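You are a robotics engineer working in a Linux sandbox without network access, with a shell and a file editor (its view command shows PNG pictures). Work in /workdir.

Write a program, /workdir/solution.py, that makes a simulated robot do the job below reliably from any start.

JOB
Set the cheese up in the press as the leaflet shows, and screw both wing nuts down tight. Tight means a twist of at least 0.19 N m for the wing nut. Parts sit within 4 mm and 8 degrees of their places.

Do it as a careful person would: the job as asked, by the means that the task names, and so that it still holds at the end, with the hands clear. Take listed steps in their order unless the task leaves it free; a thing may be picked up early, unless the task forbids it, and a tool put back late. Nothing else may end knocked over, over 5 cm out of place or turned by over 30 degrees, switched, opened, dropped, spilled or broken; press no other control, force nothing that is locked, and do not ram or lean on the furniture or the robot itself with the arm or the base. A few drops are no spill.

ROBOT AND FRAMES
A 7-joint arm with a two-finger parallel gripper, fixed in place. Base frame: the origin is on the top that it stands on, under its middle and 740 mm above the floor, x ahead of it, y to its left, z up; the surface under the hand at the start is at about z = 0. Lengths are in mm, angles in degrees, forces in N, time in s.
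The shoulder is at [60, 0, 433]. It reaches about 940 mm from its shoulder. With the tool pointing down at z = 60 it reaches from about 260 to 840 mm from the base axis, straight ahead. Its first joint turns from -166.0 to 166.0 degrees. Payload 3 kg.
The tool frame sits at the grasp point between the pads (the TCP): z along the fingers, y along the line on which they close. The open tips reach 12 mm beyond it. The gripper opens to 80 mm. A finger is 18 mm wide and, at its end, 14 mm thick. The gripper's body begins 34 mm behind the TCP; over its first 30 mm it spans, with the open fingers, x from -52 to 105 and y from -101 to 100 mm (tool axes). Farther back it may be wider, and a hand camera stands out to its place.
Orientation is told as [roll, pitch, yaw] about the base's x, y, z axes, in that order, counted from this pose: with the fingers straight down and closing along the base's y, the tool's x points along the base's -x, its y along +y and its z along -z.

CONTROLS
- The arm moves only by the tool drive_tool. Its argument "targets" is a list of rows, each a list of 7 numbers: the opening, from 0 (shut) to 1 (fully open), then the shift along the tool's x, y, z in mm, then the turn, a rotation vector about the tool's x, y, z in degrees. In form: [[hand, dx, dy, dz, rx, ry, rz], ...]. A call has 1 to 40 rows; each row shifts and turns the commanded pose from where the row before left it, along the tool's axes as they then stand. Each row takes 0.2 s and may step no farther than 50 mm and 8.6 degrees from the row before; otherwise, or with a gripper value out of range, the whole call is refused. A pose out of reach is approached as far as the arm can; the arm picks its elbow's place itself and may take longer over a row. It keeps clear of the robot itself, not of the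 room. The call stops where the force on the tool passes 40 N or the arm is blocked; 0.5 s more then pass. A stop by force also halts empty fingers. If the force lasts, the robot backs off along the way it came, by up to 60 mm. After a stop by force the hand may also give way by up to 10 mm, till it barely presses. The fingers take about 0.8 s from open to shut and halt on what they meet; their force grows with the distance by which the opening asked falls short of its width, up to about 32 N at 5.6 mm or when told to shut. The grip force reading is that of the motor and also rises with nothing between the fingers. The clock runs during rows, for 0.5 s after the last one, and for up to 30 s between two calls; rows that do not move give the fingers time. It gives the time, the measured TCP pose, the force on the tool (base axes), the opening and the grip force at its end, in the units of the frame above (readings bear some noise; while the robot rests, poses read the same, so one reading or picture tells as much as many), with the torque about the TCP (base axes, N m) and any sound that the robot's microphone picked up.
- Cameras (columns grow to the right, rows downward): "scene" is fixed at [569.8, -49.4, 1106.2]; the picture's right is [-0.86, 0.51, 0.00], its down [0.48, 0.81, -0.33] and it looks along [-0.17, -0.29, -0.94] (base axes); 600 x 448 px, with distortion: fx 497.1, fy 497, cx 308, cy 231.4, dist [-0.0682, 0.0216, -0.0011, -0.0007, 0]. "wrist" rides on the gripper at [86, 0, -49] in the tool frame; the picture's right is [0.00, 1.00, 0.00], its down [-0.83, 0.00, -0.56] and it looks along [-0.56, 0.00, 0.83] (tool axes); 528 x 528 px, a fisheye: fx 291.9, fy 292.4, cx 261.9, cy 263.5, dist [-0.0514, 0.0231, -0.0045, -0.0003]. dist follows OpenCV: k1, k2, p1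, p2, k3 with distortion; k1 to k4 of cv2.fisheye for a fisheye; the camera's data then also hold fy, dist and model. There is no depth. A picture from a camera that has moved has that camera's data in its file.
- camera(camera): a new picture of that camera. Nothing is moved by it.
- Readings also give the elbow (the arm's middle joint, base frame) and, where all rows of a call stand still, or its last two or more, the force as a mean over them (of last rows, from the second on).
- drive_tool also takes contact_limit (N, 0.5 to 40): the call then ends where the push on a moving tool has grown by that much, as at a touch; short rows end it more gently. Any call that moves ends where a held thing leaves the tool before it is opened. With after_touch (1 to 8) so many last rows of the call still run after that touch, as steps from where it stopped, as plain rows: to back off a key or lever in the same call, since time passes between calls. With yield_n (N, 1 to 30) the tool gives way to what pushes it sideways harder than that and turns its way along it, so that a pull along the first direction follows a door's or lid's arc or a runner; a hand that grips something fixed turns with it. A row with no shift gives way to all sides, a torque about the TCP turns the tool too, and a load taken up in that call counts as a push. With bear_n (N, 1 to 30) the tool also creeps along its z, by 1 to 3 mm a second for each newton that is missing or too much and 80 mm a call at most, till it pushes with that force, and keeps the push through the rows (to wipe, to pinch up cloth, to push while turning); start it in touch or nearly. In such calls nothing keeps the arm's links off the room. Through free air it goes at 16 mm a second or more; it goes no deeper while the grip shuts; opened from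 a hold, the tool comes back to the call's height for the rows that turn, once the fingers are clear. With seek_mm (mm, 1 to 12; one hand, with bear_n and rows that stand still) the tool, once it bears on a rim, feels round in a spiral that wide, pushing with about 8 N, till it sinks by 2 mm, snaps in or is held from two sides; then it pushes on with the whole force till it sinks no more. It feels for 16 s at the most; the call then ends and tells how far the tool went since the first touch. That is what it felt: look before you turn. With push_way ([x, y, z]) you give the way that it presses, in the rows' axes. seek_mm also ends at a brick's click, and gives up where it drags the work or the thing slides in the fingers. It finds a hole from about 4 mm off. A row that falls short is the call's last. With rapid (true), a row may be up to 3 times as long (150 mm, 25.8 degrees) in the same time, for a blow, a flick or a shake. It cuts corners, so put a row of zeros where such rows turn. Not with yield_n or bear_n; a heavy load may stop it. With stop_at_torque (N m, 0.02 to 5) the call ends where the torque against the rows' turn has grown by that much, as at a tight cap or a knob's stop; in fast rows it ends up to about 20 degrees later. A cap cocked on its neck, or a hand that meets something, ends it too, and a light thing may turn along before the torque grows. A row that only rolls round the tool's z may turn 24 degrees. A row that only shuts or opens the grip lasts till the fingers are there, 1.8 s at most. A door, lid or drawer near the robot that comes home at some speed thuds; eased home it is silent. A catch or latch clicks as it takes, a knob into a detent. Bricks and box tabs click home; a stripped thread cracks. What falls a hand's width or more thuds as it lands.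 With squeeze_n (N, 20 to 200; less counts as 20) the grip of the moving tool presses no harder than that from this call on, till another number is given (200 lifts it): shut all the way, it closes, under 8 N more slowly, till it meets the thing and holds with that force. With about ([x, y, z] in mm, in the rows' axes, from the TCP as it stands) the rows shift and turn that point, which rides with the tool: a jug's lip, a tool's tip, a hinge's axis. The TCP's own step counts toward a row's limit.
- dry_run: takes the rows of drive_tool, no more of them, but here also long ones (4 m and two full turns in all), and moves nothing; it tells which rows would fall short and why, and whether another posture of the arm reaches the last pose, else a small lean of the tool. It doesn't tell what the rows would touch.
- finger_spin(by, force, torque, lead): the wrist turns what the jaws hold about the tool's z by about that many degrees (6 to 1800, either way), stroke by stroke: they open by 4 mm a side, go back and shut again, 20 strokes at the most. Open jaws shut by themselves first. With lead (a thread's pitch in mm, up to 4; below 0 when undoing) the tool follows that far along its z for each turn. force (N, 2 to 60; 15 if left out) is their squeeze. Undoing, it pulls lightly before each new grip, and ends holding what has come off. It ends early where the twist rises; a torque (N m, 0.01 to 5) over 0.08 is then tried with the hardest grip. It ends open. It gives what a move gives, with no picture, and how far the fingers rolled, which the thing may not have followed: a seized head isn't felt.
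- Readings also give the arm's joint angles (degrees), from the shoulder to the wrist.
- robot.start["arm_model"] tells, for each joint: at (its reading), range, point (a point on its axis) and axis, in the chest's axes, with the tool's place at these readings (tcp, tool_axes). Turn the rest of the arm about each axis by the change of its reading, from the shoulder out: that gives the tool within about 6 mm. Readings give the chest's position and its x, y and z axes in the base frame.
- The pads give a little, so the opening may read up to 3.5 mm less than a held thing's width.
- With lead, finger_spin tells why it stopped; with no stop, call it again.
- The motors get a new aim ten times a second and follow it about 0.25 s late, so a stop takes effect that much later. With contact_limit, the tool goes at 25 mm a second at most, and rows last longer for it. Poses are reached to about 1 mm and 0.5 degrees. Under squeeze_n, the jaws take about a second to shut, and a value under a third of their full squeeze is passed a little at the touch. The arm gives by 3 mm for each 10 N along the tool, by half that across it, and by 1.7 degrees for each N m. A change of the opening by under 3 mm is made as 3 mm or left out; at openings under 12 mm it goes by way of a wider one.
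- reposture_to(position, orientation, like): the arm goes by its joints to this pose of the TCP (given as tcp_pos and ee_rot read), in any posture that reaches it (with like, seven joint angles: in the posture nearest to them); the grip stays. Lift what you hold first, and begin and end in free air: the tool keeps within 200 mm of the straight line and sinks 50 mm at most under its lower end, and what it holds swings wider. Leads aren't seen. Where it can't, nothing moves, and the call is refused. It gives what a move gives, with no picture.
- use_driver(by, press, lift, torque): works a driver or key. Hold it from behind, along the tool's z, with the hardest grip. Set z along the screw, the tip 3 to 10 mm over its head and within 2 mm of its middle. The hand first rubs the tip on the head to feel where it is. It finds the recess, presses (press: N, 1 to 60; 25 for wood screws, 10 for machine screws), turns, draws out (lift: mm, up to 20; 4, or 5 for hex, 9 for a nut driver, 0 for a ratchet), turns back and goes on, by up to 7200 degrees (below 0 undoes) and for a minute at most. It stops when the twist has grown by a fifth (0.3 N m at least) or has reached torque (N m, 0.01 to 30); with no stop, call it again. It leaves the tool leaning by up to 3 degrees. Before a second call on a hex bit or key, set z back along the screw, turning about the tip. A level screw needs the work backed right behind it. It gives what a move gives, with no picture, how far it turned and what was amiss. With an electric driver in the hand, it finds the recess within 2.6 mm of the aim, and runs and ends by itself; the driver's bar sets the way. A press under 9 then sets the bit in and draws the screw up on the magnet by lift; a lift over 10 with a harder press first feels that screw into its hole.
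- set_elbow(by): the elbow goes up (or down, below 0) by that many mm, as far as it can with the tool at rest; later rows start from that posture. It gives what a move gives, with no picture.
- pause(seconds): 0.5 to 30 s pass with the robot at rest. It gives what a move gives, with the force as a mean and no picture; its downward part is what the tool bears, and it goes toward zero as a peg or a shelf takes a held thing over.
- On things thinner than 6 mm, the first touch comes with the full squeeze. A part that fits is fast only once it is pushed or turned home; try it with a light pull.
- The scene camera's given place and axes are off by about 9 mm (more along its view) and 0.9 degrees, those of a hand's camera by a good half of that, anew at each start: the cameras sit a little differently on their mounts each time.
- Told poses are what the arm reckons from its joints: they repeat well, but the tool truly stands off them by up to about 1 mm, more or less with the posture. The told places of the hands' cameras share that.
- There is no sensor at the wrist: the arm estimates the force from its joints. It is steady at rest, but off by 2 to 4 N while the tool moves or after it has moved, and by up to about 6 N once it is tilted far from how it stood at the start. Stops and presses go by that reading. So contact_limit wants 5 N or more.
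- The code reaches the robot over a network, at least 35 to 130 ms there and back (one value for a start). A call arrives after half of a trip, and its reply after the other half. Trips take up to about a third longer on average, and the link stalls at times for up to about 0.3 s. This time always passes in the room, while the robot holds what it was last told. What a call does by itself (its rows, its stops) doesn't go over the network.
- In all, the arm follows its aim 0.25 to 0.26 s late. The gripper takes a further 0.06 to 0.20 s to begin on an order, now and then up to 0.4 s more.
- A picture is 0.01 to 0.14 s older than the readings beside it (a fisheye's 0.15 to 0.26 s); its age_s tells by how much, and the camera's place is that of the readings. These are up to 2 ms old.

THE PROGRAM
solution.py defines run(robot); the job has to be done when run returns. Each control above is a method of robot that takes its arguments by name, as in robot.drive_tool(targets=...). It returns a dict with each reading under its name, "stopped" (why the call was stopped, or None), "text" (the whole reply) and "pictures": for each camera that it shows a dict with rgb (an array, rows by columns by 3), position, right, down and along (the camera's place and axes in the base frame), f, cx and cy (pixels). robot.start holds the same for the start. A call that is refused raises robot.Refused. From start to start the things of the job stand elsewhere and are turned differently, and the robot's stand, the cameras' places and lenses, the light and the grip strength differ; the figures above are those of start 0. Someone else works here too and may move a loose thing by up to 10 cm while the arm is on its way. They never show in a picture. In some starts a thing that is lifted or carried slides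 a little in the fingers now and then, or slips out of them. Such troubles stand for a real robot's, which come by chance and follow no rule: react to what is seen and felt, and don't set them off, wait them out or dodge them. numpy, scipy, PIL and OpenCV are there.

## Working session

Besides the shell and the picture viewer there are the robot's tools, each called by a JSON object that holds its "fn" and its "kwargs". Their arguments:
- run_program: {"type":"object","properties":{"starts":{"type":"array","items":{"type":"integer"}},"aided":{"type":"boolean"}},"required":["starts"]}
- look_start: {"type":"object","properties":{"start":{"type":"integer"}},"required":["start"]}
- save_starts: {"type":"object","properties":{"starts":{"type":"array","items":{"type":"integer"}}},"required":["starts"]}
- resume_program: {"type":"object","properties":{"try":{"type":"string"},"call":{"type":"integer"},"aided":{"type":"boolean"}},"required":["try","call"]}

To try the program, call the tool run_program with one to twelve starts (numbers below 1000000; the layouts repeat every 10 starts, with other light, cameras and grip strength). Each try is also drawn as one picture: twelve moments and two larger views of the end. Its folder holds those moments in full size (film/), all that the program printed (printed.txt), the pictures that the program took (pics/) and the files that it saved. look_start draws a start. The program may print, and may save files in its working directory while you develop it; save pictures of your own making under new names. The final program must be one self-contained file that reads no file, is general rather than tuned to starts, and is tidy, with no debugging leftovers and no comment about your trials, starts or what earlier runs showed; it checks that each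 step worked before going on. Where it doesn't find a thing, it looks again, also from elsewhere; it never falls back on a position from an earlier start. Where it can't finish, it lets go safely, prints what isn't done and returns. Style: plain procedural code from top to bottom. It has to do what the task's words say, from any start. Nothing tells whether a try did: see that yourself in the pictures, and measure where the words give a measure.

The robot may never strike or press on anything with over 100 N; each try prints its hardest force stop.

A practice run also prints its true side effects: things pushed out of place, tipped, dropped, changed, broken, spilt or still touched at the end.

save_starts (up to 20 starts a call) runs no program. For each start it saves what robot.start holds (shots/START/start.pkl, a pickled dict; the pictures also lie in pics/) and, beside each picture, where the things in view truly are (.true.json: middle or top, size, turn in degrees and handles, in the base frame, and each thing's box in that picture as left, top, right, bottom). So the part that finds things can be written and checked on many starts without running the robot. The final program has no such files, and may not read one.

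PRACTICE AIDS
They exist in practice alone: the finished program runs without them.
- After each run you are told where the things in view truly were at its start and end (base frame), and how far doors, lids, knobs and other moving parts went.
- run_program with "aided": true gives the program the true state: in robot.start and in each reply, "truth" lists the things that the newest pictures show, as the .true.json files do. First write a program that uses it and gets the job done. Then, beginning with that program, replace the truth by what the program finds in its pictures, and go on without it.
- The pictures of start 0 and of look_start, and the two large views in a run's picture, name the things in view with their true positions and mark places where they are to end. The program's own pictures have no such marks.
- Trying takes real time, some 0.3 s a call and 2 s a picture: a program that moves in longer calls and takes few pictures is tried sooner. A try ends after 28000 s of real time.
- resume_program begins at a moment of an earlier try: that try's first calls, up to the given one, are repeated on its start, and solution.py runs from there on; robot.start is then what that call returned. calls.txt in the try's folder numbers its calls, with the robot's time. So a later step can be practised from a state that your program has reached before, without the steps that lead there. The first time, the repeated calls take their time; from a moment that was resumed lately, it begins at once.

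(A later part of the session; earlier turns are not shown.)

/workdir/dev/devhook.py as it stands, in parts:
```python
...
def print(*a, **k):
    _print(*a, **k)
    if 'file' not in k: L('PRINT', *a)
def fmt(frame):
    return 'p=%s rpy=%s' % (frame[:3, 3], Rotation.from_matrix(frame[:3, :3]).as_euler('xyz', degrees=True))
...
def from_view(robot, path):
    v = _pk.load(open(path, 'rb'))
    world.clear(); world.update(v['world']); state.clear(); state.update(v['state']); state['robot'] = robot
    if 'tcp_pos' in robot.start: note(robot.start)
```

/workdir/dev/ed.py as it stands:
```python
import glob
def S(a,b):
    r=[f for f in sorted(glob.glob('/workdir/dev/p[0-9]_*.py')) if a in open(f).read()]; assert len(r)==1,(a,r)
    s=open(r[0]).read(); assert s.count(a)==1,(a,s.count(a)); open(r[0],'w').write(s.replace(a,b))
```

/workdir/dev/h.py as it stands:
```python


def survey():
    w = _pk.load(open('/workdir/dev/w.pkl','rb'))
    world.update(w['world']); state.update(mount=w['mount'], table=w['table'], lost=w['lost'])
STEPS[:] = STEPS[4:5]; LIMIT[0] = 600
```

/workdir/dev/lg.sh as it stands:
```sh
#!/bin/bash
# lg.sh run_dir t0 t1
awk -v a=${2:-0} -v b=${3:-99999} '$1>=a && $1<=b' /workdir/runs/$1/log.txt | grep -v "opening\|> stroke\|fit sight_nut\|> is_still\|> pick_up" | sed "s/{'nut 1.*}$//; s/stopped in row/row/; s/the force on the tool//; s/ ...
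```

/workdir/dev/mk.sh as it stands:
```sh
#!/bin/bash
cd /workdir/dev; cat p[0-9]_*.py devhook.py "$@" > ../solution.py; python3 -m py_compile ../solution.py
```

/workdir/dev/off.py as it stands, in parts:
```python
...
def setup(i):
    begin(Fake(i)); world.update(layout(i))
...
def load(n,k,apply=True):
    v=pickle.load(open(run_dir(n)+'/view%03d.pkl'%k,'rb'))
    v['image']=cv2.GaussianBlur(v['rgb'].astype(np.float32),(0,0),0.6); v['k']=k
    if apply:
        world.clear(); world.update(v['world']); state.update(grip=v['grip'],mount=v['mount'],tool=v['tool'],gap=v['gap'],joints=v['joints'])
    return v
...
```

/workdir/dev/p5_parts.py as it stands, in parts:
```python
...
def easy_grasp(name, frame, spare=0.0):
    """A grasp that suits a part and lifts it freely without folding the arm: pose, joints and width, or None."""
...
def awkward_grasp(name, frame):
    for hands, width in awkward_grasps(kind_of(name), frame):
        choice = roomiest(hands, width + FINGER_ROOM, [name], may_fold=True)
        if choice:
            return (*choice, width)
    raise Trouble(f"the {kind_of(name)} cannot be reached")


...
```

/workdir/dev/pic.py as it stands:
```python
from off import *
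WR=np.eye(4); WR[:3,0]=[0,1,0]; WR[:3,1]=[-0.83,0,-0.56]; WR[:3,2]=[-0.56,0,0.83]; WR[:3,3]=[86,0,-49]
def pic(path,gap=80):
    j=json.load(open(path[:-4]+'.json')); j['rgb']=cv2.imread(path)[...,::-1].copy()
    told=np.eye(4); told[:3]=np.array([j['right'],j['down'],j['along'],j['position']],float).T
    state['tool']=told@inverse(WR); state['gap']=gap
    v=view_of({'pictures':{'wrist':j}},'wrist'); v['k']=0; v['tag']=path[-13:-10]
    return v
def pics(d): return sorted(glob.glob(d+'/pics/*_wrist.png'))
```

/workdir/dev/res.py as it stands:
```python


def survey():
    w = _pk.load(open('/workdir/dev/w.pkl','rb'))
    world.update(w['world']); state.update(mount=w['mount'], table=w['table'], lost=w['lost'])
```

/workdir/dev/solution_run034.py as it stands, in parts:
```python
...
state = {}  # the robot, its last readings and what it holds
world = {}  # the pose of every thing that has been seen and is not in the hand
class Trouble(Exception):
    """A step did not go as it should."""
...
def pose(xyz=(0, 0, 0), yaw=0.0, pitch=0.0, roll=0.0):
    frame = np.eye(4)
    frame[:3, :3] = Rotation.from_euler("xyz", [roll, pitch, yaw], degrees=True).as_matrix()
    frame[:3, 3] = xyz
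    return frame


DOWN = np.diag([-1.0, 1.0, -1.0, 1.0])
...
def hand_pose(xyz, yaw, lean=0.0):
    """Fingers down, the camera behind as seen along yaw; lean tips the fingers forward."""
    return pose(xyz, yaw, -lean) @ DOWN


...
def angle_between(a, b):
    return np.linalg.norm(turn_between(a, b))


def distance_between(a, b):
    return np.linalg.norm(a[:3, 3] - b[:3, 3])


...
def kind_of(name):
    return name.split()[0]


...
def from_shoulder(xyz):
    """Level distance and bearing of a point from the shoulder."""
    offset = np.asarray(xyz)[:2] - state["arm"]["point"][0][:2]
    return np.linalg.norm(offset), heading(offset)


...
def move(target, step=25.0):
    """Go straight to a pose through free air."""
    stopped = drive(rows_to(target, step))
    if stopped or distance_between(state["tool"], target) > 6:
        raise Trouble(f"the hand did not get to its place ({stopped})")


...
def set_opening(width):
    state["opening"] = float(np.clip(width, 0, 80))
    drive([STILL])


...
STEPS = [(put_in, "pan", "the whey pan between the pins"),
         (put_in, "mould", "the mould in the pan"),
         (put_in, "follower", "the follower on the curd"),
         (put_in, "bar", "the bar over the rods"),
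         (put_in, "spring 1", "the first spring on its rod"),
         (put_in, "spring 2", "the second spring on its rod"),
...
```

```bash
cd /workdir/dev; ./lg.sh 036_start115 0 9999 230
```

```text
 430.4 > grip spring 1 
 430.4 > search_for spring 1 
 436.4 travelled: p=[372.4, -37.5, 209.3] rot=[0.0, 0.0, -7.2] F=[-0.6, 0.0, -1.6] gap=16.1 q=[-8, -9, 1, 171, 1, 17, 0] 
 437.6 look 0 look_round p=[372.4 -37.5 209.4] rpy=[ 0. 0. -7.1] gap 16.1
 440.6 travelled: p=[372.7, -37.5, 209.6] rot=[0.1, -0.1, 78.1] F=[-0.8, -0.4, -1.1] gap=16.1 q=[-5, -9, -2, 171, -1, 18, -84] 
 441.8 look 1 look_round p=[372.6 -37.5 209.5] rpy=[ 0.1 -0.1 78. ] gap 16.1
 444.8 travelled: p=[372.7, -37.0, 209.4] rot=[0.0, -0.1, 163.2] F=[0.4, -1.6, 0.1] gap=16.1 q=[-4, -9, -3, 171, -1, 18, -169] 
 445.9 look 2 look_round p=[372.7 -37. 209.3] rpy=[ 0. -0.1 163.1] gap 16.1
 445.9 find board 140 p=[315.7 11.9 0. ] rpy=[ 0. 0. 14.] 0.68 0.31 0.31 0.27 0.31 
 445.9 find_fallen spring 1 180 p=[289.9 -15.8 22.6] rpy=[ 89.4 0. 153. ] 0.73 0.71 0.74 0.6 0.6 0.65 0.3 0.35 0.3 0.62 0.54 0.4 0.3 0.3 0.3 0.62 0.66 0.72 0.16 0.23 
 469.6 travelled: p=[317.1, 38.3, 107.3] rot=[0.2, -27.2, -117.1] F=[-1.5, -1.5, -1.7] gap=16.1 q=[94, 39, -52, 162, 47, 28, 110] 
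 470.7 look 3 is_still_there p=[317.4 38.3 107.4] rpy=[ 0.1 -27.1 -116.9] gap 16.1
 470.7 fit_near is_still_there spring 1 p=[288.1 -15.7 22.6] rpy=[ 89.4 0. 153. ] 0.66 change p=[ 1.6 0. -0.7] rpy=[0. 0. 0.] 
 476.1 drive feel_to 10 : p=[298.7, 5.9, 38.7] rot=[-0.2, -26.8, -116.8] F=[-1.4, -1.4, -0.4] gap=45.8 q=[74, 50, -30, 156, 69, 17, 93] row 9: touch
 477.1 drive feel_to 3 : p=[298.5, 5.8, 38.6] rot=[-0.4, -26.8, -116.7] F=[-0.2, -2.0, -0.9] gap=45.8 q=[74, 49, -30, 156, 68, 17, 93] row 2: touch
 477.1 PRINT Mishap: the fingers met something above the spring.
 477.1 > back_off 
 482.1 drive back_off 7 {'contact_limit': 20}: p=[298.9, 5.1, 98.1] rot=[-0.1, -27.3, -116.8] F=[-1.4, 0.0, -0.3] gap=45.8 q=[88, 40, -47, 164, 56, 23, 102] 
 482.1 > locate_press 
 490.8 travelled: p=[595.4, -119.3, 320.2] rot=[0.0, 0.1, -16.8] F=[0.6, -0.3, -2.1] gap=45.8 q=[-12, 8, -1, 126, 0, 46, 4] 
 491.9 look 4 circle_press p=[ 595.4 -119.1 319.9] rpy=[ -0.1 0.1 -16.8] gap 45.8
 494.8 travelled: p=[603.3, -163.1, 300.3] rot=[-0.2, -0.1, -101.6] F=[0.3, -0.3, -1.3] gap=45.8 q=[-16, 13, -1, 122, 0, 45, 85] 
 495.9 look 5 circle_press p=[ 603.3 -162.9 300.2] rpy=[ -0.2 -0.1 -101.5] gap 45.8
 501.9 travelled: p=[532.3, -120.7, 289.9] rot=[0.0, 0.1, 73.4] F=[0.6, -1.7, 0.1] gap=45.8 q=[-20, 2, 6, 139, -1, 39, -87] 
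 503.0 look 6 circle_press p=[ 532.4 -120.7 289.8] rpy=[ 0. 0.1 73.3] gap 45.8
 506.1 travelled: p=[492.5, -150.8, 289.9] rot=[0.0, 0.1, 153.4] F=[0.1, 1.0, -1.4] gap=45.8 q=[-22, -2, 2, 145, 0, 37, -173] 
 507.2 look 7 circle_press p=[ 492.5 -150.7 289.7] rpy=[ 0. 0.1 153.3] gap 45.8
 507.2 find press 160 p=[ 564.7 -151.7 0. ] rpy=[0. 0. 1.5] 0.85 0.39 0.41 0.33 0.33 
 507.2 > search_for spring 1 
 514.2 travelled: p=[374.7, -21.9, 209.9] rot=[-0.2, 0.2, -3.9] F=[1.3, 0.8, -0.7] gap=45.8 q=[-5, -9, 1, 171, 0, 18, 0] 
 515.3 look 8 look_round p=[374.8 -21.9 209.9] rpy=[-0.1 0.2 -3.8] gap 45.8
 518.3 travelled: p=[374.9, -21.8, 209.7] rot=[0.0, 0.1, 81.0] F=[1.0, -1.1, -1.6] gap=45.8 q=[-2, -9, -2, 171, -2, 18, -84] 
 519.4 look 9 look_round p=[374.9 -21.9 209.7] rpy=[ 0. 0.1 80.9] gap 45.8
 522.4 travelled: p=[374.4, -21.9, 209.5] rot=[-0.1, 0.1, 166.0] F=[-0.3, -0.3, 0.1] gap=45.8 q=[-2, -9, -2, 172, -1, 17, -170] 
 523.6 look 10 look_round p=[374.4 -22. 209.5] rpy=[ -0.1 0.1 165.9] gap 45.8
 523.6 find board 140 p=[315.4 12.1 0. ] rpy=[ 0. 0. 13.9] 0.68 0.32 0.3 0.3 0.28 
 523.6 find_fallen spring 1 180 p=[289.8 -16.2 24.2] rpy=[ 92.4 -0.1 153.7] 0.7 0.71 0.54 0.57 0.63 0.61 0.55 0.54 0.23 0.24 0.34 0.34 0.23 0.3 0.25 0.71 0.55 0.59 0.2 0.21 0.31 
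 523.6 > grip spring 1 
 546.9 travelled: p=[316.4, 37.8, 107.9] rot=[0.1, -27.2, -116.3] F=[-1.5, -1.5, -0.4] gap=45.8 q=[94, 39, -52, 162, 47, 28, 110] 
 548.0 look 11 is_still_there p=[316.3 37.8 107.9] rpy=[ 0. -27.2 -116.2] gap 45.8
 548.0 fit_near is_still_there spring 1 p=[288.3 -16.4 24.2] rpy=[ 92.4 -0.1 153.7] 0.49 change p=[ 1.3 -0. -0.9] rpy=[-0. 0. 0.] 
 553.2 drive feel_to 10 : p=[296.6, 0.8, 27.3] rot=[0.3, -26.6, -116.7] F=[-0.5, -1.3, -1.0] gap=45.8 q=[69, 51, -26, 155, 71, 13, 90] 
 554.4 > set_aside 
 554.4 way_aside tight 0.20 lift 74 to p=[ 318.3 -136.7 21.2] rpy=[ -0.4 55.3 -116.8] q [1, 60, -40, 140, 93, 90, -10]
 565.4 > set_down 95.0 
 572.1 drive feel_to 32 : p=[318.5, -135.9, 22.3] rot=[-0.5, 54.9, -116.9] F=[1.4, -0.1, 0.7] gap=23.1 q=[-4, 56, -36, 140, 91, 84, -10] row 30: touch
 573.3 drive feel_to 4 : p=[318.5, -136.0, 22.3] rot=[-0.5, 54.9, -116.9] F=[1.0, 0.1, 0.4] gap=23.1 q=[-4, 56, -36, 140, 91, 84, -10] row 3: touch
 576.6 > grip spring 1 
 583.2 travelled: p=[318.0, -135.5, 116.0] rot=[0.1, -0.1, 18.6] F=[1.7, 0.7, 1.6] gap=38.8 q=[-29, 16, 2, 171, 3, -7, -49] 
 584.3 look 12 is_still_there p=[ 318.1 -135.5 116.3] rpy=[ 0.1 -0.1 18.6] gap 38.8
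 584.3 find spring 1 140 p=[ 321.7 -133.9 0. ] rpy=[0. 0. 0.] 0.97 0.17 
 589.5 drive feel_to 11 : p=[322.3, -134.7, 25.9] rot=[-0.3, 0.2, 18.6] F=[-0.9, -1.7, -0.2] gap=45.8 q=[-27, 40, 1, 161, 3, -21, -48] 
 592.4 look 13 grip p=[ 322.3 -134.7 26.1] rpy=[-0.3 0.1 18.6] gap 23.1
 592.4 fit_near sits_in_hand spring 1 p=[ 321.5 -135.3 1.1] rpy=[-0. -0.1 18.6] 0.76 change p=[-0.7 -1.2 1.1] rpy=[-0. -0.1 0. ] 
 596.2 > aim spring 1 
```

```bash
cd /workdir/dev
python3 - <<'E'
from ed import S
S('''    state.update(robot=robot, opening=80.0, grip=None, mount=np.eye(4), lost={}, dice=np.random.default_rng(0),
                 arm={key: np.array(value, float) for key, value in robot.start["arm_model"].items()},
                 chest=np.array(robot.start["chest position"], float))
''','''    state.update(robot=robot, opening=80.0, grip=None, mount=np.eye(4), lost={}, barred=[],
                 arm={key: np.array(value, float) for key, value in robot.start["arm_model"].items()},
                 chest=np.array(robot.start["chest position"], float), dice=np.random.default_rng(0))
''')
S('''def roomiest(hands, opening, ignore, top=90, may_fold=False):
''','''def is_barred(hand):
    """Whether the fingers have twice met something on their way to this pose."""
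    return sum(distance_between(hand, other) < 7 and angle_between(hand, other) < 12 for other in state["barred"]) > 1


def roomiest(hands, opening, ignore, top=90, may_fold=False):
''')
S('''        if folded and not (may_fold and from_shoulder(hand[:3, 3])[0] < 380):
''','''        if is_barred(hand) or (folded and not (may_fold and from_shoulder(hand[:3, 3])[0] < 380)):
''')
S('''            return (*choice, width)
    raise Trouble(f"the {kind_of(name)} cannot be reached")
''','''            return (*choice, width)
    state["barred"].clear()
    raise Trouble(f"the {kind_of(name)} cannot be reached")
''')
S('''        raise Trouble(f"the fingers met something above the {kind}")
    set_opening(0)
''','''        state["barred"].append(hand)
        raise Trouble(f"the fingers met something above the {kind}")
    set_opening(0)
''')
E
cat > t49.py <<'E'
from pic import *
w=pickle.load(open('w.pkl','rb'))
setup(5); world.clear(); world.update(w['world']); state['table']=w['table']
f=pose((288.1,-15.7,22.6),153,0,89.4); world['spring 1']=f
for i in range(4):
    e=easy_grasp('spring 1',f)
    hand,q,width=e or awkward_grasp('spring 1',f)
    print(bool(e),fmt(hand@DOWN),q,width)
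    state['barred']+= [hand,hand]
E
python3 t49.py
(cat res.py; cat <<'E'
    state['barred'] += [hand_pose((296.6, 0.8, 27.3), -116.7, 27)] * 2
STEPS[:] = STEPS[4:5]
E
) > h.py; ./mk.sh h.py
```

```text
True p=[296.73   1.23  27.6 ] rpy=[   0.  -27. -117.] [ 91.31  36.74 -50.69 162.37  43.32  26.02 113.  ] 23.5
False p=[296.27   0.34  27.6 ] rpy=[   0.    0. -120.] [  0.74  21.31   8.38 153.09 152.41  -6.55 -24.01] 17.851099952763064
False p=[296.27   0.34  27.6 ] rpy=[ 0.  0. 60.] [   0.79   21.28    8.57  153.2   151.63   -6.52 -203.  ] 17.851099952763064
False p=[296.27   0.34  27.6 ] rpy=[   0.    0. -105.] [  0.74  21.31   8.38 153.09 152.41  -6.55 -39.01] 22.959952889573458
```

{"fn": "resume_program", "kwargs": {"try": "034_start115", "call": 267}}

```text
start 115: the program ran to its end; ended at 569 s after 62 calls; force stops 0; side effects: none; picture: runs/037_start115/film.png
truly, at the start (base frame, mm): press base middle [563.0, -152.0, 110.0], turned -178.0 degrees; whey pan middle [784.0, -169.0, 10.0], turned 177.0 degrees; cheese mould middle [670.0, 44.0, 43.0], turned -177.0 degrees; wooden follower middle [876.0, 12.0, 30.0], turned 170.0 degrees; press bar middle [219.0, -184.0, 12.0], turned -175.0 degrees; press spring middle [359.0, -9.0, 28.0], turned -165.0 degrees; press spring middle [282.0, -30.0, 28.0], turned -165.0 degrees; wing nut middle [347.0, 55.0, 24.0], turned -165.0 degrees; wing nut middle [260.0, 32.0, 24.0], turned -165.0 degrees; peg board middle [313.0, 10.0, 10.0], turned -165.0 degrees
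truly, at the end (base frame, mm): press base middle [564.0, -152.0, 110.0], turned -178.0 degrees; whey pan middle [566.0, -152.0, 42.0], turned -169.0 degrees; cheese mould middle [564.0, -152.0, 78.0], turned -178.0 degrees; wooden follower middle [564.0, -153.0, 118.0], turned 172.0 degrees; press bar middle [565.0, -151.0, 160.0], turned 3.0 degrees; press spring middle [359.0, -9.0, 28.0], turned -165.0 degrees; press spring middle [665.0, -147.0, 188.0], turned 89.0 degrees; wing nut middle [347.0, 55.0, 24.0], turned -165.0 degrees; wing nut middle [259.0, 33.0, 24.0], turned -164.0 degrees; leaflet middle [805.0, -447.0, 133.0], turned -179.0 degrees
The cheese is set up in the press and both wing nuts are tight.
```

```bash
cd /workdir/dev; ./lg.sh 037_start115 445 9999 200
```

```text
 445.9 look 2 look_round p=[372.7 -37.3 209.4] rpy=[ 0. -0.1 163. ] gap 16.1
 445.9 find board 140 p=[315.6 12. 0. ] rpy=[ 0. 0. 14.] 0.69 0.32 0.29 0.33 0.29 
 445.9 find_fallen spring 1 180 p=[290. -15.9 23.2] rpy=[ 90.4 -0. 153.5] 0.74 0.71 0.69 0.59 0.62 0.63 0.33 0.28 0.3 0.55 0.59 0.48 0.35 0.26 0.22 0.73 0.63 0.6 0.14 0.24 
 465.5 travelled: p=[280.6, -34.9, 108.4] rot=[-0.1, -27.0, 63.6] F=[0.4, -0.7, 0.1] gap=16.1 q=[-16, 14, 2, 168, 107, 27, -185] 
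 466.6 look 3 is_still_there p=[280.5 -34.8 108.3] rpy=[ -0.1 -26.9 63.5] gap 16.1
 466.6 fit_near is_still_there spring 1 p=[289.2 -17.7 23.2] rpy=[ 90.4 -0. 153.5] 0.73 change p=[-0. -0. -2.] rpy=[ 0. 0. -0.] 
 472.4 drive feel_to 10 : p=[297.0, 0.0, 27.3] rot=[0.2, -27.4, 63.4] F=[0.3, 0.1, 0.5] gap=45.8 q=[-12, 36, 3, 155, 127, 31, -202] 
 474.2 > set_aside 
 474.2 way_aside tight 0.60 lift 104 to p=[455.4 16.8 18.7] rpy=[ 0. 54.8 63.3] q [70, 71, -44, 120, 19, 54, -51]
 506.3 > set_down 125.0 
 515.1 drive feel_to 42 : p=[455.0, 16.4, 18.6] rot=[-0.2, 55.0, 63.1] F=[0.3, 0.1, -0.7] gap=22.8 q=[65, 66, -40, 120, 10, 52, -45] row 40: touch
 516.3 drive feel_to 4 : p=[455.0, 16.6, 18.4] rot=[-0.2, 55.0, 63.1] F=[0.6, 0.2, -2.0] gap=22.8 q=[64, 66, -40, 120, 10, 52, -44] row 3: touch
 519.6 > grip spring 1 
 526.7 travelled: p=[454.9, 14.7, 115.7] rot=[0.1, -0.2, -26.5] F=[-1.0, -0.8, -1.7] gap=38.8 q=[3, 21, 0, 154, 1, 5, 28] 
 527.8 look 4 is_still_there p=[454.9 14.7 115.5] rpy=[ 0.1 -0.1 -26.9] gap 38.8
 527.8 find spring 1 140 p=[455.6 12.4 0. ] rpy=[0. 0. 0.] 0.97 0.18 
 533.0 drive feel_to 11 : p=[455.7, 12.9, 25.7] rot=[0.0, 0.0, -26.6] F=[0.6, -0.7, 0.0] gap=46.9 q=[2, 40, 0, 146, 1, -6, 27] 
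 535.9 look 5 grip p=[455.7 12.9 25.7] rpy=[ 0. 0. -26.6] gap 22.8
 535.9 fit_near sits_in_hand spring 1 p=[455.2 13.1 1.1] rpy=[ -0. -0.3 -26.6] 0.75 change p=[-0.7 0.4 1.1] rpy=[ 0. -0.3 -0. ] 
 539.6 > aim spring 1 
 548.4 travelled: p=[699.4, -204.6, 272.4] rot=[-0.1, 0.4, -58.2] F=[-0.6, -0.7, -1.0] gap=22.8 q=[-18, 31, 0, 98, 0, 51, 40] 
 550.4 look 6 sight_way_in p=[ 698.9 -204.6 258.8] rpy=[ 0.3 0.2 -58.7] gap 22.8
 550.4 fit_near sits_in_hand spring 1 p=[ 698.8 -203.9 234.4] rpy=[ 0.3 -0. -58.7] 0.79 change p=[-0. 0.2 0.3] rpy=[0. 0.1 0. ] 
 550.4 fit_near sight_way_in press p=[ 565.1 -150.1 0. ] rpy=[0. 0. 1.6] 0.80 change p=[0.3 1.3 0. ] rpy=[0. 0. 0.] 
 556.7 > lead_in spring 1 
 559.7 drive feel_to 12 : p=[664.9, -148.4, 236.8] rot=[0.0, 0.4, -58.3] F=[-0.3, 0.0, 0.3] gap=22.8 q=[-14, 27, 1, 111, 0, 42, 44] 
 563.2 drive feel_to 14 : p=[665.5, -148.3, 196.7] rot=[-0.1, 0.1, -58.7] F=[1.3, -0.3, 1.3] gap=22.8 q=[-14, 32, 0, 111, 0, 38, 45] 
 566.1 > check_seat spring 1 
 567.2 look 7 check_seat p=[ 665.3 -148.1 295.8] rpy=[ -0.1 0.1 -58.7] gap 38.8
 567.2 fit check_press press p=[ 565. -150.6 0. ] rpy=[0. 0. 1.5] 0.85 change p=[0.2 0.8 0. ] rpy=[ 0. 0. -0.1] 
 567.2 fit_near check_seat spring 1 p=[ 666.4 -148.7 168.9] rpy=[ 0. 0. -58.7] 0.99 change p=[ 1.4 0.9 -3.1] rpy=[0. 0. 0.] 
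 569.3 PRINT The cheese is set up in the press and both wing nuts are tight.
```

```bash
cd /workdir/dev; tail -3 /workdir/runs/037_start115/calls.txt; cat > h.py <<'E'


def survey():
    from_view(state['robot'], '/workdir/runs/037_start115/view007.pkl')
STEPS[:] = STEPS[5:]
E
./mk.sh h.py
```

```text
327 567.2 s pause
328 567.4 s camera
329 569.3 s drive_tool
```

{"fn": "resume_program", "kwargs": {"try": "037_start115", "call": 329}}

```text
start 115: the program ran to its end; ended at 1047 s after 262 calls; force stops 0; side effects: none; picture: runs/038_start115/film.png
truly, at the start (base frame, mm): press base middle [563.0, -152.0, 110.0], turned -178.0 degrees; whey pan middle [784.0, -169.0, 10.0], turned 177.0 degrees; cheese mould middle [670.0, 44.0, 43.0], turned -177.0 degrees; wooden follower middle [876.0, 12.0, 30.0], turned 170.0 degrees; press bar middle [219.0, -184.0, 12.0], turned -175.0 degrees; press spring middle [359.0, -9.0, 28.0], turned -165.0 degrees; press spring middle [282.0, -30.0, 28.0], turned -165.0 degrees; wing nut middle [347.0, 55.0, 24.0], turned -165.0 degrees; wing nut middle [260.0, 32.0, 24.0], turned -165.0 degrees; peg board middle [313.0, 10.0, 10.0], turned -165.0 degrees
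truly, at the end (base frame, mm): press base middle [561.0, -151.0, 110.0], turned -177.0 degrees; whey pan middle [564.0, -151.0, 42.0], turned -169.0 degrees; cheese mould middle [562.0, -151.0, 78.0], turned -178.0 degrees; wooden follower middle [562.0, -152.0, 118.0], turned 173.0 degrees; press bar middle [562.0, -151.0, 160.0], turned 3.0 degrees; press spring middle [463.0, -155.0, 190.0], turned -148.0 degrees; press spring middle [662.0, -147.0, 190.0], turned 86.0 degrees; wing nut middle [661.0, -147.0, 223.0], turned -29.0 degrees; leaflet middle [805.0, -447.0, 133.0], turned -179.0 degrees
The cheese is set up in the press and both wing nuts are tight.
```

```bash
cd /workdir/dev
python3 - <<'E'
from ed import S
S('''    They are in line with its axis; on a part that lies flat they lean toward its top, to stand it up.
''','''    They are in line with its axis; on a part that lies flat they lean toward its top, to stand it up.
    A bar that stands on its narrow side is taken by its wide faces, to be rolled over.
''')
S('''    if name == "bar":
        move(state["tool"] @ pose((0, 0, -25)), 3)
''','''    if name == "bar":  # it may still lean on a finger
        move(state["tool"] @ pose((0, 0, -25)), 3)
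''')
E
cat p[0-9]_*.py > ../solution.py; cd ..; python3 -m py_compile solution.py; awk 'length>120' solution.py | wc -l; python3 -m pyflakes solution.py 2>&1 | head; grep -n "open(\|pickle\|truth" solution.py; diff dev/solution_run034.py solution.py; md5sum solution.py
```

```text
0
python3.13: No module named pyflakes
486c486
<     state.update(robot=robot, opening=80.0, grip=None, mount=np.eye(4), lost={}, dice=np.random.default_rng(0),
---
>     state.update(robot=robot, opening=80.0, grip=None, mount=np.eye(4), lost={}, barred=[],
488c488
<                  chest=np.array(robot.start["chest position"], float))
---
>                  chest=np.array(robot.start["chest position"], float), dice=np.random.default_rng(0))
602,604c602,606
< def outline(kind, eye):
<     """The edges of a thing that stand out when seen from eye: points, each with its direction."""
<     edges = []
---
> def outline(kind, frame, eye):
>     """The edges that stand out when a thing is seen from eye: points of its own frame, each with its direction."""
>     eye, edges = carry(inverse(frame), eye), []
>     if kind == "bar" and tilt_of(frame) > 55:
>         return rectangle(0, 12, 124.8, 12, np.copysign(20.8, frame[2, 1]), 3)[:, [0, 2, 1, 3, 5, 4]]
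665c667
<     edges = outline(kind_of(name), carry(inverse(frame), camera_of(view)[:3, 3]))
---
>     edges = outline(kind_of(name), frame, camera_of(view)[:3, 3])
846c848,849
<         return [pose(yaw=yaw, pitch=pitch) for yaw in range(0, 180, 3) for pitch in (-12, 0, 12)]
---
>         return [pose(yaw=yaw, pitch=pitch, roll=roll)
>                 for yaw in range(0, 180, 3) for pitch in (-12, 0, 12) for roll in (0, 90)]
863c866
<             edges = outline(kind, carry(inverse(frame), eye))
---
>             edges = outline(kind, frame, eye)
1137a1141
>     A bar that stands on its narrow side is taken by its wide faces, to be rolled over.
1146a1151,1152
>     if kind == "bar" and tilt_of(frame) > 55:
>         frame, height, width = frame @ pose(middle_of(kind), roll=-np.copysign(90, frame[2, 1])), 15, 24
1174a1181,1185
> def is_barred(hand):
>     """Whether the fingers have twice met something on their way to this pose."""
>     return sum(distance_between(hand, other) < 7 and angle_between(hand, other) < 12 for other in state["barred"]) > 1
> 
> 
1179c1190
<         if folded and not (may_fold and from_shoulder(hand[:3, 3])[0] < 380):
---
>         if is_barred(hand) or (folded and not (may_fold and from_shoulder(hand[:3, 3])[0] < 380)):
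1206a1218
>     state["barred"].clear()
1246a1259
>         state["barred"].append(hand)
1283c1296,1297
<         if tilt_of(load) < 46 and (carry(hand, HAND_BALLS[:, :3])[:, 2] - HAND_BALLS[:, 3]).min() > 3:
---
>         rights_itself = tilt_of(load) < (54 if name == "bar" else 46)
>         if rights_itself and (carry(hand, HAND_BALLS[:, :3])[:, 2] - HAND_BALLS[:, 3]).min() > 3:
1328a1343,1344
>     if name == "bar":  # it may still lean on a finger
>         move(state["tool"] @ pose((0, 0, -25)), 3)
677e07c7f6cc6ba95a44655d6d81f5bb  solution.py
```

{"fn": "run_program", "kwargs": {"starts": [118,119,120,121,122,123,124,125,126,127,128,129]}}

```text
start 118: the program ran to its end; ended at 856 s after 529 calls; force stops 0; side effects: none; picture: runs/039_start118/film.png
truly, at the start (base frame, mm): press base middle [568.0, 49.0, 110.0], turned 178.0 degrees; whey pan middle [805.0, 27.0, 10.0], turned -172.0 degrees; cheese mould middle [695.0, 235.0, 43.0], turned 159.0 degrees; wooden follower middle [888.0, 230.0, 30.0], turned -168.0 degrees; press bar middle [246.0, -97.0, 12.0], turned 170.0 degrees; press spring middle [328.0, 147.0, 28.0], turned -157.0 degrees; press spring middle [255.0, 116.0, 28.0], turned -157.0 degrees; wing nut middle [307.0, 209.0, 24.0], turned -157.0 degrees; wing nut middle [224.0, 173.0, 24.0], turned -157.0 degrees; peg board middle [280.0, 159.0, 10.0], turned -157.0 degrees
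truly, at the end (base frame, mm): press base middle [568.0, 49.0, 110.0], turned 178.0 degrees; whey pan middle [569.0, 48.0, 42.0], turned -157.0 degrees; cheese mould middle [568.0, 48.0, 78.0], turned 172.0 degrees; wooden follower middle [569.0, 49.0, 118.0], turned 130.0 degrees; press bar middle [569.0, 49.0, 160.0], turned -3.0 degrees; press spring middle [468.0, 53.0, 190.0], turned -143.0 degrees; press spring middle [667.0, 45.0, 190.0], turned -146.0 degrees; wing nut middle [668.0, 45.0, 223.0], turned -10.0 degrees; wing nut middle [469.0, 53.0, 223.0], turned -6.0 degrees; leaflet middle [879.0, -196.0, 133.0], turned -173.0 degrees
The cheese is set up in the press and both wing nuts are tight.

start 119: the program ran to its end; ended at 863 s after 511 calls; force stops 0; side effects: none; picture: runs/039_start119/film.png
truly, at the start (base frame, mm): press base middle [541.0, -59.0, 110.0], turned -178.0 degrees; whey pan middle [761.0, -46.0, 10.0], turned 177.0 degrees; cheese mould middle [714.0, 143.0, 43.0], turned 172.0 degrees; wooden follower middle [908.0, -30.0, 30.0], turned 170.0 degrees; press bar middle [228.0, -166.0, 12.0], turned 170.0 degrees; press spring middle [341.0, 23.0, 28.0], turned -170.0 degrees; press spring middle [262.0, 9.0, 28.0], turned -170.0 degrees; wing nut middle [335.0, 88.0, 24.0], turned -170.0 degrees; wing nut middle [246.0, 72.0, 24.0], turned -170.0 degrees; peg board middle [296.0, 46.0, 10.0], turned -170.0 degrees
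truly, at the end (base frame, mm): press base middle [541.0, -59.0, 110.0], turned -178.0 degrees; whey pan middle [542.0, -60.0, 42.0], turned -61.0 degrees; cheese mould middle [541.0, -60.0, 78.0], turned -171.0 degrees; wooden follower middle [542.0, -60.0, 118.0], turned 112.0 degrees; press bar middle [542.0, -59.0, 160.0], turned 2.0 degrees; press spring middle [441.0, -63.0, 190.0], turned -152.0 degrees; press spring middle [640.0, -56.0, 190.0], turned -155.0 degrees; wing nut middle [441.0, -63.0, 223.0], turned -25.0 degrees; wing nut middle [641.0, -56.0, 223.0], turned -22.0 degrees; leaflet middle [745.0, -271.0, 133.0], turned -177.0 degrees
The cheese is set up in the press and both wing nuts are tight.

start 120: the program ran to its end; ended at 960 s after 590 calls; force stops 0; side effects: none; picture: runs/039_start120/film.png
truly, at the start (base frame, mm): press base middle [350.0, -434.0, 110.0], turned 138.0 degrees; whey pan middle [513.0, -597.0, 10.0], turned 135.0 degrees; cheese mould middle [595.0, -418.0, 43.0], turned 157.0 degrees; wooden follower middle [725.0, -504.0, 30.0], turned 139.0 degrees; press bar middle [54.0, -272.0, 12.0], turned 149.0 degrees; press spring middle [266.0, -186.0, 28.0], turned 127.0 degrees; press spring middle [217.0, -123.0, 28.0], turned 127.0 degrees; wing nut middle [320.0, -151.0, 24.0], turned 127.0 degrees; wing nut middle [266.0, -79.0, 24.0], turned 127.0 degrees; peg board middle [265.0, -136.0, 10.0], turned 127.0 degrees
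truly, at the end (base frame, mm): press base middle [352.0, -435.0, 110.0], turned 138.0 degrees; whey pan middle [351.0, -435.0, 42.0], turned 151.0 degrees; cheese mould middle [352.0, -435.0, 78.0], turned 165.0 degrees; wooden follower middle [352.0, -435.0, 118.0], turned 53.0 degrees; press bar middle [354.0, -434.0, 160.0], turned 138.0 degrees; press spring middle [279.0, -367.0, 190.0], turned 127.0 degrees; press spring middle [427.0, -502.0, 190.0], turned 84.0 degrees; wing nut middle [278.0, -368.0, 223.0], turned -77.0 degrees; wing nut middle [426.0, -502.0, 223.0], turned -69.0 degrees; leaflet middle [327.0, -760.0, 133.0], turned 129.0 degrees
Mishap: the arm cannot swing to its place.
The cheese is set up in the press and both wing nuts are tight.

start 121: the program ran to its end; ended at 853 s after 510 calls; force stops 0; side effects: none; picture: runs/039_start121/film.png
truly, at the start (base frame, mm): press base middle [353.0, -415.0, 110.0], turned 137.0 degrees; whey pan middle [513.0, -597.0, 10.0], turned 135.0 degrees; cheese mould middle [574.0, -359.0, 43.0], turned 140.0 degrees; wooden follower middle [700.0, -544.0, 30.0], turned 156.0 degrees; press bar middle [95.0, -241.0, 12.0], turned 144.0 degrees; press spring middle [304.0, -162.0, 28.0], turned 149.0 degrees; press spring middle [235.0, -121.0, 28.0], turned 149.0 degrees; wing nut middle [342.0, -109.0, 24.0], turned 149.0 degrees; wing nut middle [264.0, -63.0, 24.0], turned 149.0 degrees; peg board middle [285.0, -116.0, 10.0], turned 149.0 degrees
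truly, at the end (base frame, mm): press base middle [353.0, -415.0, 110.0], turned 137.0 degrees; whey pan middle [353.0, -416.0, 42.0], turned 136.0 degrees; cheese mould middle [351.0, -416.0, 78.0], turned 144.0 degrees; wooden follower middle [352.0, -416.0, 118.0], turned 159.0 degrees; press bar middle [353.0, -415.0, 160.0], turned -42.0 degrees; press spring middle [426.0, -483.0, 190.0], turned 77.0 degrees; press spring middle [279.0, -348.0, 190.0], turned 154.0 degrees; wing nut middle [280.0, -347.0, 223.0], turned -73.0 degrees; wing nut middle [426.0, -483.0, 223.0], turned -67.0 degrees; leaflet middle [338.0, -716.0, 133.0], turned 129.0 degrees
The cheese is set up in the press and both wing nuts are tight.

start 122: the program ran to its end; ended at 856 s after 534 calls; force stops 0; side effects: none; picture: runs/039_start122/film.png
truly, at the start (base frame, mm): press base middle [547.0, -70.0, 110.0], turned 170.0 degrees; whey pan middle [787.0, -68.0, 10.0], turned 180.0 degrees; cheese mould middle [709.0, 156.0, 43.0], turned 174.0 degrees; wooden follower middle [905.0, 133.0, 30.0], turned -159.0 degrees; press bar middle [224.0, -162.0, 12.0], turned 169.0 degrees; press spring middle [330.0, 64.0, 28.0], turned -163.0 degrees; press spring middle [253.0, 41.0, 28.0], turned -163.0 degrees; wing nut middle [316.0, 128.0, 24.0], turned -163.0 degrees; wing nut middle [229.0, 102.0, 24.0], turned -163.0 degrees; peg board middle [283.0, 82.0, 10.0], turned -163.0 degrees
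truly, at the end (base frame, mm): press base middle [547.0, -70.0, 110.0], turned 170.0 degrees; whey pan middle [547.0, -69.0, 42.0], turned -175.0 degrees; cheese mould middle [548.0, -67.0, 78.0], turned -179.0 degrees; wooden follower middle [549.0, -66.0, 118.0], turned -154.0 degrees; press bar middle [549.0, -69.0, 160.0], turned -10.0 degrees; press spring middle [646.0, -85.0, 190.0], turned 176.0 degrees; press spring middle [448.0, -51.0, 190.0], turned 146.0 degrees; wing nut middle [449.0, -53.0, 223.0], turned -23.0 degrees; wing nut middle [646.0, -86.0, 223.0], turned -25.0 degrees; leaflet middle [930.0, -281.0, 133.0], turned 171.0 degrees
The cheese is set up in the press and both wing nuts are tight.

start 123: the program ran to its end; ended at 824 s after 512 calls; force stops 0; side effects: none; picture: runs/039_start123/film.png
truly, at the start (base frame, mm): press base middle [431.0, -332.0, 110.0], turned 131.0 degrees; whey pan middle [568.0, -568.0, 10.0], turned 154.0 degrees; cheese mould middle [666.0, -304.0, 43.0], turned 132.0 degrees; wooden follower middle [739.0, -449.0, 30.0], turned 139.0 degrees; press bar middle [172.0, -186.0, 12.0], turned 108.0 degrees; press spring middle [340.0, -95.0, 28.0], turned 146.0 degrees; press spring middle [274.0, -50.0, 28.0], turned 146.0 degrees; wing nut middle [380.0, -44.0, 24.0], turned 146.0 degrees; wing nut middle [306.0, 7.0, 24.0], turned 146.0 degrees; peg board middle [324.0, -47.0, 10.0], turned 146.0 degrees
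truly, at the end (base frame, mm): press base middle [431.0, -333.0, 110.0], turned 131.0 degrees; whey pan middle [430.0, -334.0, 42.0], turned 147.0 degrees; cheese mould middle [429.0, -334.0, 78.0], turned 143.0 degrees; wooden follower middle [430.0, -334.0, 118.0], turned 119.0 degrees; press bar middle [431.0, -332.0, 160.0], turned -49.0 degrees; press spring middle [366.0, -257.0, 190.0], turned 157.0 degrees; press spring middle [497.0, -409.0, 190.0], turned 95.0 degrees; wing nut middle [365.0, -257.0, 223.0], turned -55.0 degrees; wing nut middle [496.0, -408.0, 223.0], turned -58.0 degrees; leaflet middle [394.0, -727.0, 133.0], turned 134.0 degrees
The cheese is set up in the press and both wing nuts are tight.

start 124: the program ran to its end; ended at 997 s after 608 calls; force stops 0; side effects: none; picture: runs/039_start124/film.png
truly, at the start (base frame, mm): press base middle [347.0, -440.0, 110.0], turned 126.0 degrees; whey pan middle [524.0, -646.0, 10.0], turned 122.0 degrees; cheese mould middle [594.0, -377.0, 43.0], turned 127.0 degrees; wooden follower middle [700.0, -557.0, 30.0], turned 119.0 degrees; press bar middle [90.0, -274.0, 12.0], turned 145.0 degrees; press spring middle [285.0, -176.0, 28.0], turned 153.0 degrees; press spring middle [214.0, -139.0, 28.0], turned 153.0 degrees; wing nut middle [319.0, -120.0, 24.0], turned 153.0 degrees; wing nut middle [239.0, -79.0, 24.0], turned 153.0 degrees; peg board middle [263.0, -131.0, 10.0], turned 153.0 degrees
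truly, at the end (base frame, mm): press base middle [346.0, -440.0, 110.0], turned 126.0 degrees; whey pan middle [347.0, -441.0, 42.0], turned 74.0 degrees; cheese mould middle [347.0, -440.0, 78.0], turned 118.0 degrees; wooden follower middle [348.0, -441.0, 118.0], turned 92.0 degrees; press bar middle [347.0, -441.0, 160.0], turned -54.0 degrees; press spring middle [405.0, -521.0, 190.0], turned 159.0 degrees; press spring middle [287.0, -360.0, 190.0], turned 160.0 degrees; wing nut middle [287.0, -360.0, 223.0], turned -73.0 degrees; wing nut middle [406.0, -521.0, 223.0], turned -72.0 degrees; leaflet middle [379.0, -849.0, 133.0], turned 128.0 degrees
Mishap: the pan slipped out of the fingers.
Mishap: the follower slipped out of the fingers.
Mishap: the arm was stopped on its way (the held thing left the tool; the commanded pose is now the measured one).
The cheese is set up in the press and both wing nuts are tight.

start 125: the program ran to its end; ended at 816 s after 512 calls; force stops 0; side effects: none; picture: runs/039_start125/film.png
truly, at the start (base frame, mm): press base middle [563.0, -152.0, 110.0], turned -178.0 degrees; whey pan middle [784.0, -169.0, 10.0], turned 177.0 degrees; cheese mould middle [670.0, 44.0, 43.0], turned -177.0 degrees; wooden follower middle [876.0, 12.0, 30.0], turned 170.0 degrees; press bar middle [219.0, -184.0, 12.0], turned -175.0 degrees; press spring middle [359.0, -9.0, 28.0], turned -165.0 degrees; press spring middle [282.0, -30.0, 28.0], turned -165.0 degrees; wing nut middle [347.0, 55.0, 24.0], turned -165.0 degrees; wing nut middle [260.0, 32.0, 24.0], turned -165.0 degrees; peg board middle [313.0, 10.0, 10.0], turned -165.0 degrees
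truly, at the end (base frame, mm): press base middle [564.0, -152.0, 110.0], turned -178.0 degrees; whey pan middle [564.0, -151.0, 42.0], turned -168.0 degrees; cheese mould middle [563.0, -152.0, 78.0], turned -174.0 degrees; wooden follower middle [564.0, -151.0, 118.0], turned 173.0 degrees; press bar middle [564.0, -152.0, 160.0], turned 2.0 degrees; press spring middle [463.0, -156.0, 190.0], turned -149.0 degrees; press spring middle [663.0, -147.0, 190.0], turned 135.0 degrees; wing nut middle [664.0, -148.0, 223.0], turned -30.0 degrees; leaflet middle [805.0, -447.0, 133.0], turned -179.0 degrees
The cheese is set up in the press and both wing nuts are tight.

start 126: the program ran to its end; ended at 872 s after 546 calls; force stops 1, the hardest at 40 N; side effects: none; picture: runs/039_start126/film.png
truly, at the start (base frame, mm): press base middle [547.0, -128.0, 110.0], turned -174.0 degrees; whey pan middle [817.0, -141.0, 10.0], turned -145.0 degrees; cheese mould middle [665.0, 85.0, 43.0], turned -151.0 degrees; wooden follower middle [850.0, 38.0, 30.0], turned 161.0 degrees; press bar middle [216.0, -175.0, 12.0], turned 162.0 degrees; press spring middle [366.0, 69.0, 28.0], turned -176.0 degrees; press spring middle [287.0, 63.0, 28.0], turned -176.0 degrees; wing nut middle [367.0, 134.0, 24.0], turned -176.0 degrees; wing nut middle [277.0, 127.0, 24.0], turned -176.0 degrees; small farm cheese middle [150.0, -410.0, 22.0], turned 180.0 degrees; peg board middle [324.0, 96.0, 10.0], turned -176.0 degrees
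truly, at the end (base frame, mm): press base middle [546.0, -131.0, 110.0], turned -175.0 degrees; whey pan middle [546.0, -133.0, 42.0], turned -169.0 degrees; cheese mould middle [547.0, -131.0, 78.0], turned 52.0 degrees; wooden follower middle [547.0, -132.0, 118.0], turned 107.0 degrees; press bar middle [547.0, -131.0, 160.0], turned 5.0 degrees; press spring middle [445.0, -140.0, 190.0], turned 115.0 degrees; press spring middle [646.0, -123.0, 190.0], turned 160.0 degrees; wing nut middle [446.0, -140.0, 223.0], turned -36.0 degrees; wing nut middle [645.0, -122.0, 223.0], turned -28.0 degrees; leaflet middle [719.0, -402.0, 133.0], turned 180.0 degrees
Mishap: the arm was stopped on its way (the force on the tool passed its limit at 40 N (the readings are from after the stop); the commanded pose is now the measured one).
The cheese is set up in the press and both wing nuts are tight.

start 127: the program ran to its end; ended at 724 s after 437 calls; force stops 0; side effects: none; picture: runs/039_start127/film.png
truly, at the start (base frame, mm): press base middle [541.0, -78.0, 110.0], turned -178.0 degrees; whey pan middle [813.0, -90.0, 10.0], turned 159.0 degrees; cheese mould middle [683.0, 132.0, 43.0], turned -170.0 degrees; wooden follower middle [899.0, 144.0, 30.0], turned 180.0 degrees; press bar middle [249.0, -173.0, 12.0], turned -177.0 degrees; press spring middle [387.0, 94.0, 28.0], turned -180.0 degrees; press spring middle [307.0, 94.0, 28.0], turned -180.0 degrees; wing nut middle [392.0, 159.0, 24.0], turned -180.0 degrees; wing nut middle [302.0, 159.0, 24.0], turned -180.0 degrees; peg board middle [347.0, 124.0, 10.0], turned -180.0 degrees
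truly, at the end (base frame, mm): press base middle [540.0, -78.0, 110.0], turned -178.0 degrees; whey pan middle [541.0, -79.0, 42.0], turned 159.0 degrees; cheese mould middle [539.0, -78.0, 78.0], turned -168.0 degrees; wooden follower middle [540.0, -77.0, 118.0], turned 106.0 degrees; press bar middle [541.0, -79.0, 160.0], turned 2.0 degrees; press spring middle [439.0, -82.0, 190.0], turned 122.0 degrees; press spring middle [640.0, -75.0, 190.0], turned 168.0 degrees; wing nut middle [440.0, -82.0, 223.0], turned -22.0 degrees; wing nut middle [640.0, -75.0, 223.0], turned -18.0 degrees; leaflet middle [815.0, -314.0, 133.0], turned -179.0 degrees
The cheese is set up in the press and both wing nuts are tight.

start 128: the program ran to its end; ended at 896 s after 534 calls; force stops 0; side effects: none; picture: runs/039_start128/film.png
truly, at the start (base frame, mm): press base middle [568.0, 49.0, 110.0], turned 178.0 degrees; whey pan middle [805.0, 27.0, 10.0], turned -172.0 degrees; cheese mould middle [695.0, 235.0, 43.0], turned 159.0 degrees; wooden follower middle [888.0, 230.0, 30.0], turned -168.0 degrees; press bar middle [246.0, -97.0, 12.0], turned 170.0 degrees; press spring middle [328.0, 147.0, 28.0], turned -157.0 degrees; press spring middle [255.0, 116.0, 28.0], turned -157.0 degrees; wing nut middle [307.0, 209.0, 24.0], turned -157.0 degrees; wing nut middle [224.0, 173.0, 24.0], turned -157.0 degrees; small farm cheese middle [150.0, -260.0, 22.0], turned 180.0 degrees
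truly, at the end (base frame, mm): press base middle [568.0, 49.0, 110.0], turned 178.0 degrees; whey pan middle [567.0, 49.0, 42.0], turned -158.0 degrees; cheese mould middle [567.0, 50.0, 78.0], turned 174.0 degrees; wooden follower middle [569.0, 50.0, 118.0], turned -170.0 degrees; press bar middle [568.0, 49.0, 160.0], turned -3.0 degrees; press spring middle [467.0, 53.0, 190.0], turned -144.0 degrees; press spring middle [668.0, 46.0, 190.0], turned -145.0 degrees; wing nut middle [668.0, 45.0, 223.0], turned -10.0 degrees; wing nut middle [468.0, 53.0, 223.0], turned -8.0 degrees; leaflet middle [879.0, -196.0, 133.0], turned -173.0 degrees
The cheese is set up in the press and both wing nuts are tight.

start 129: the program ran to its end; ended at 853 s after 514 calls; force stops 0; side effects: none; picture: runs/039_start129/film.png
truly, at the start (base frame, mm): press base middle [541.0, -59.0, 110.0], turned -178.0 degrees; whey pan middle [761.0, -46.0, 10.0], turned 177.0 degrees; cheese mould middle [714.0, 143.0, 43.0], turned 172.0 degrees; wooden follower middle [908.0, -30.0, 30.0], turned 170.0 degrees; press bar middle [228.0, -166.0, 12.0], turned 170.0 degrees; press spring middle [341.0, 23.0, 28.0], turned -170.0 degrees; press spring middle [262.0, 9.0, 28.0], turned -170.0 degrees; wing nut middle [335.0, 88.0, 24.0], turned -170.0 degrees; wing nut middle [246.0, 72.0, 24.0], turned -170.0 degrees; peg board middle [296.0, 46.0, 10.0], turned -170.0 degrees
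truly, at the end (base frame, mm): press base middle [541.0, -59.0, 110.0], turned -178.0 degrees; whey pan middle [542.0, -60.0, 42.0], turned -61.0 degrees; cheese mould middle [541.0, -60.0, 78.0], turned -172.0 degrees; wooden follower middle [542.0, -60.0, 118.0], turned 97.0 degrees; press bar middle [542.0, -59.0, 160.0], turned 2.0 degrees; press spring middle [441.0, -62.0, 190.0], turned -152.0 degrees; press spring middle [640.0, -55.0, 190.0], turned 175.0 degrees; wing nut middle [441.0, -63.0, 223.0], turned -24.0 degrees; wing nut middle [641.0, -55.0, 223.0], turned -21.0 degrees; leaflet middle [745.0, -271.0, 133.0], turned -177.0 degrees
The cheese is set up in the press and both wing nuts are tight.
```

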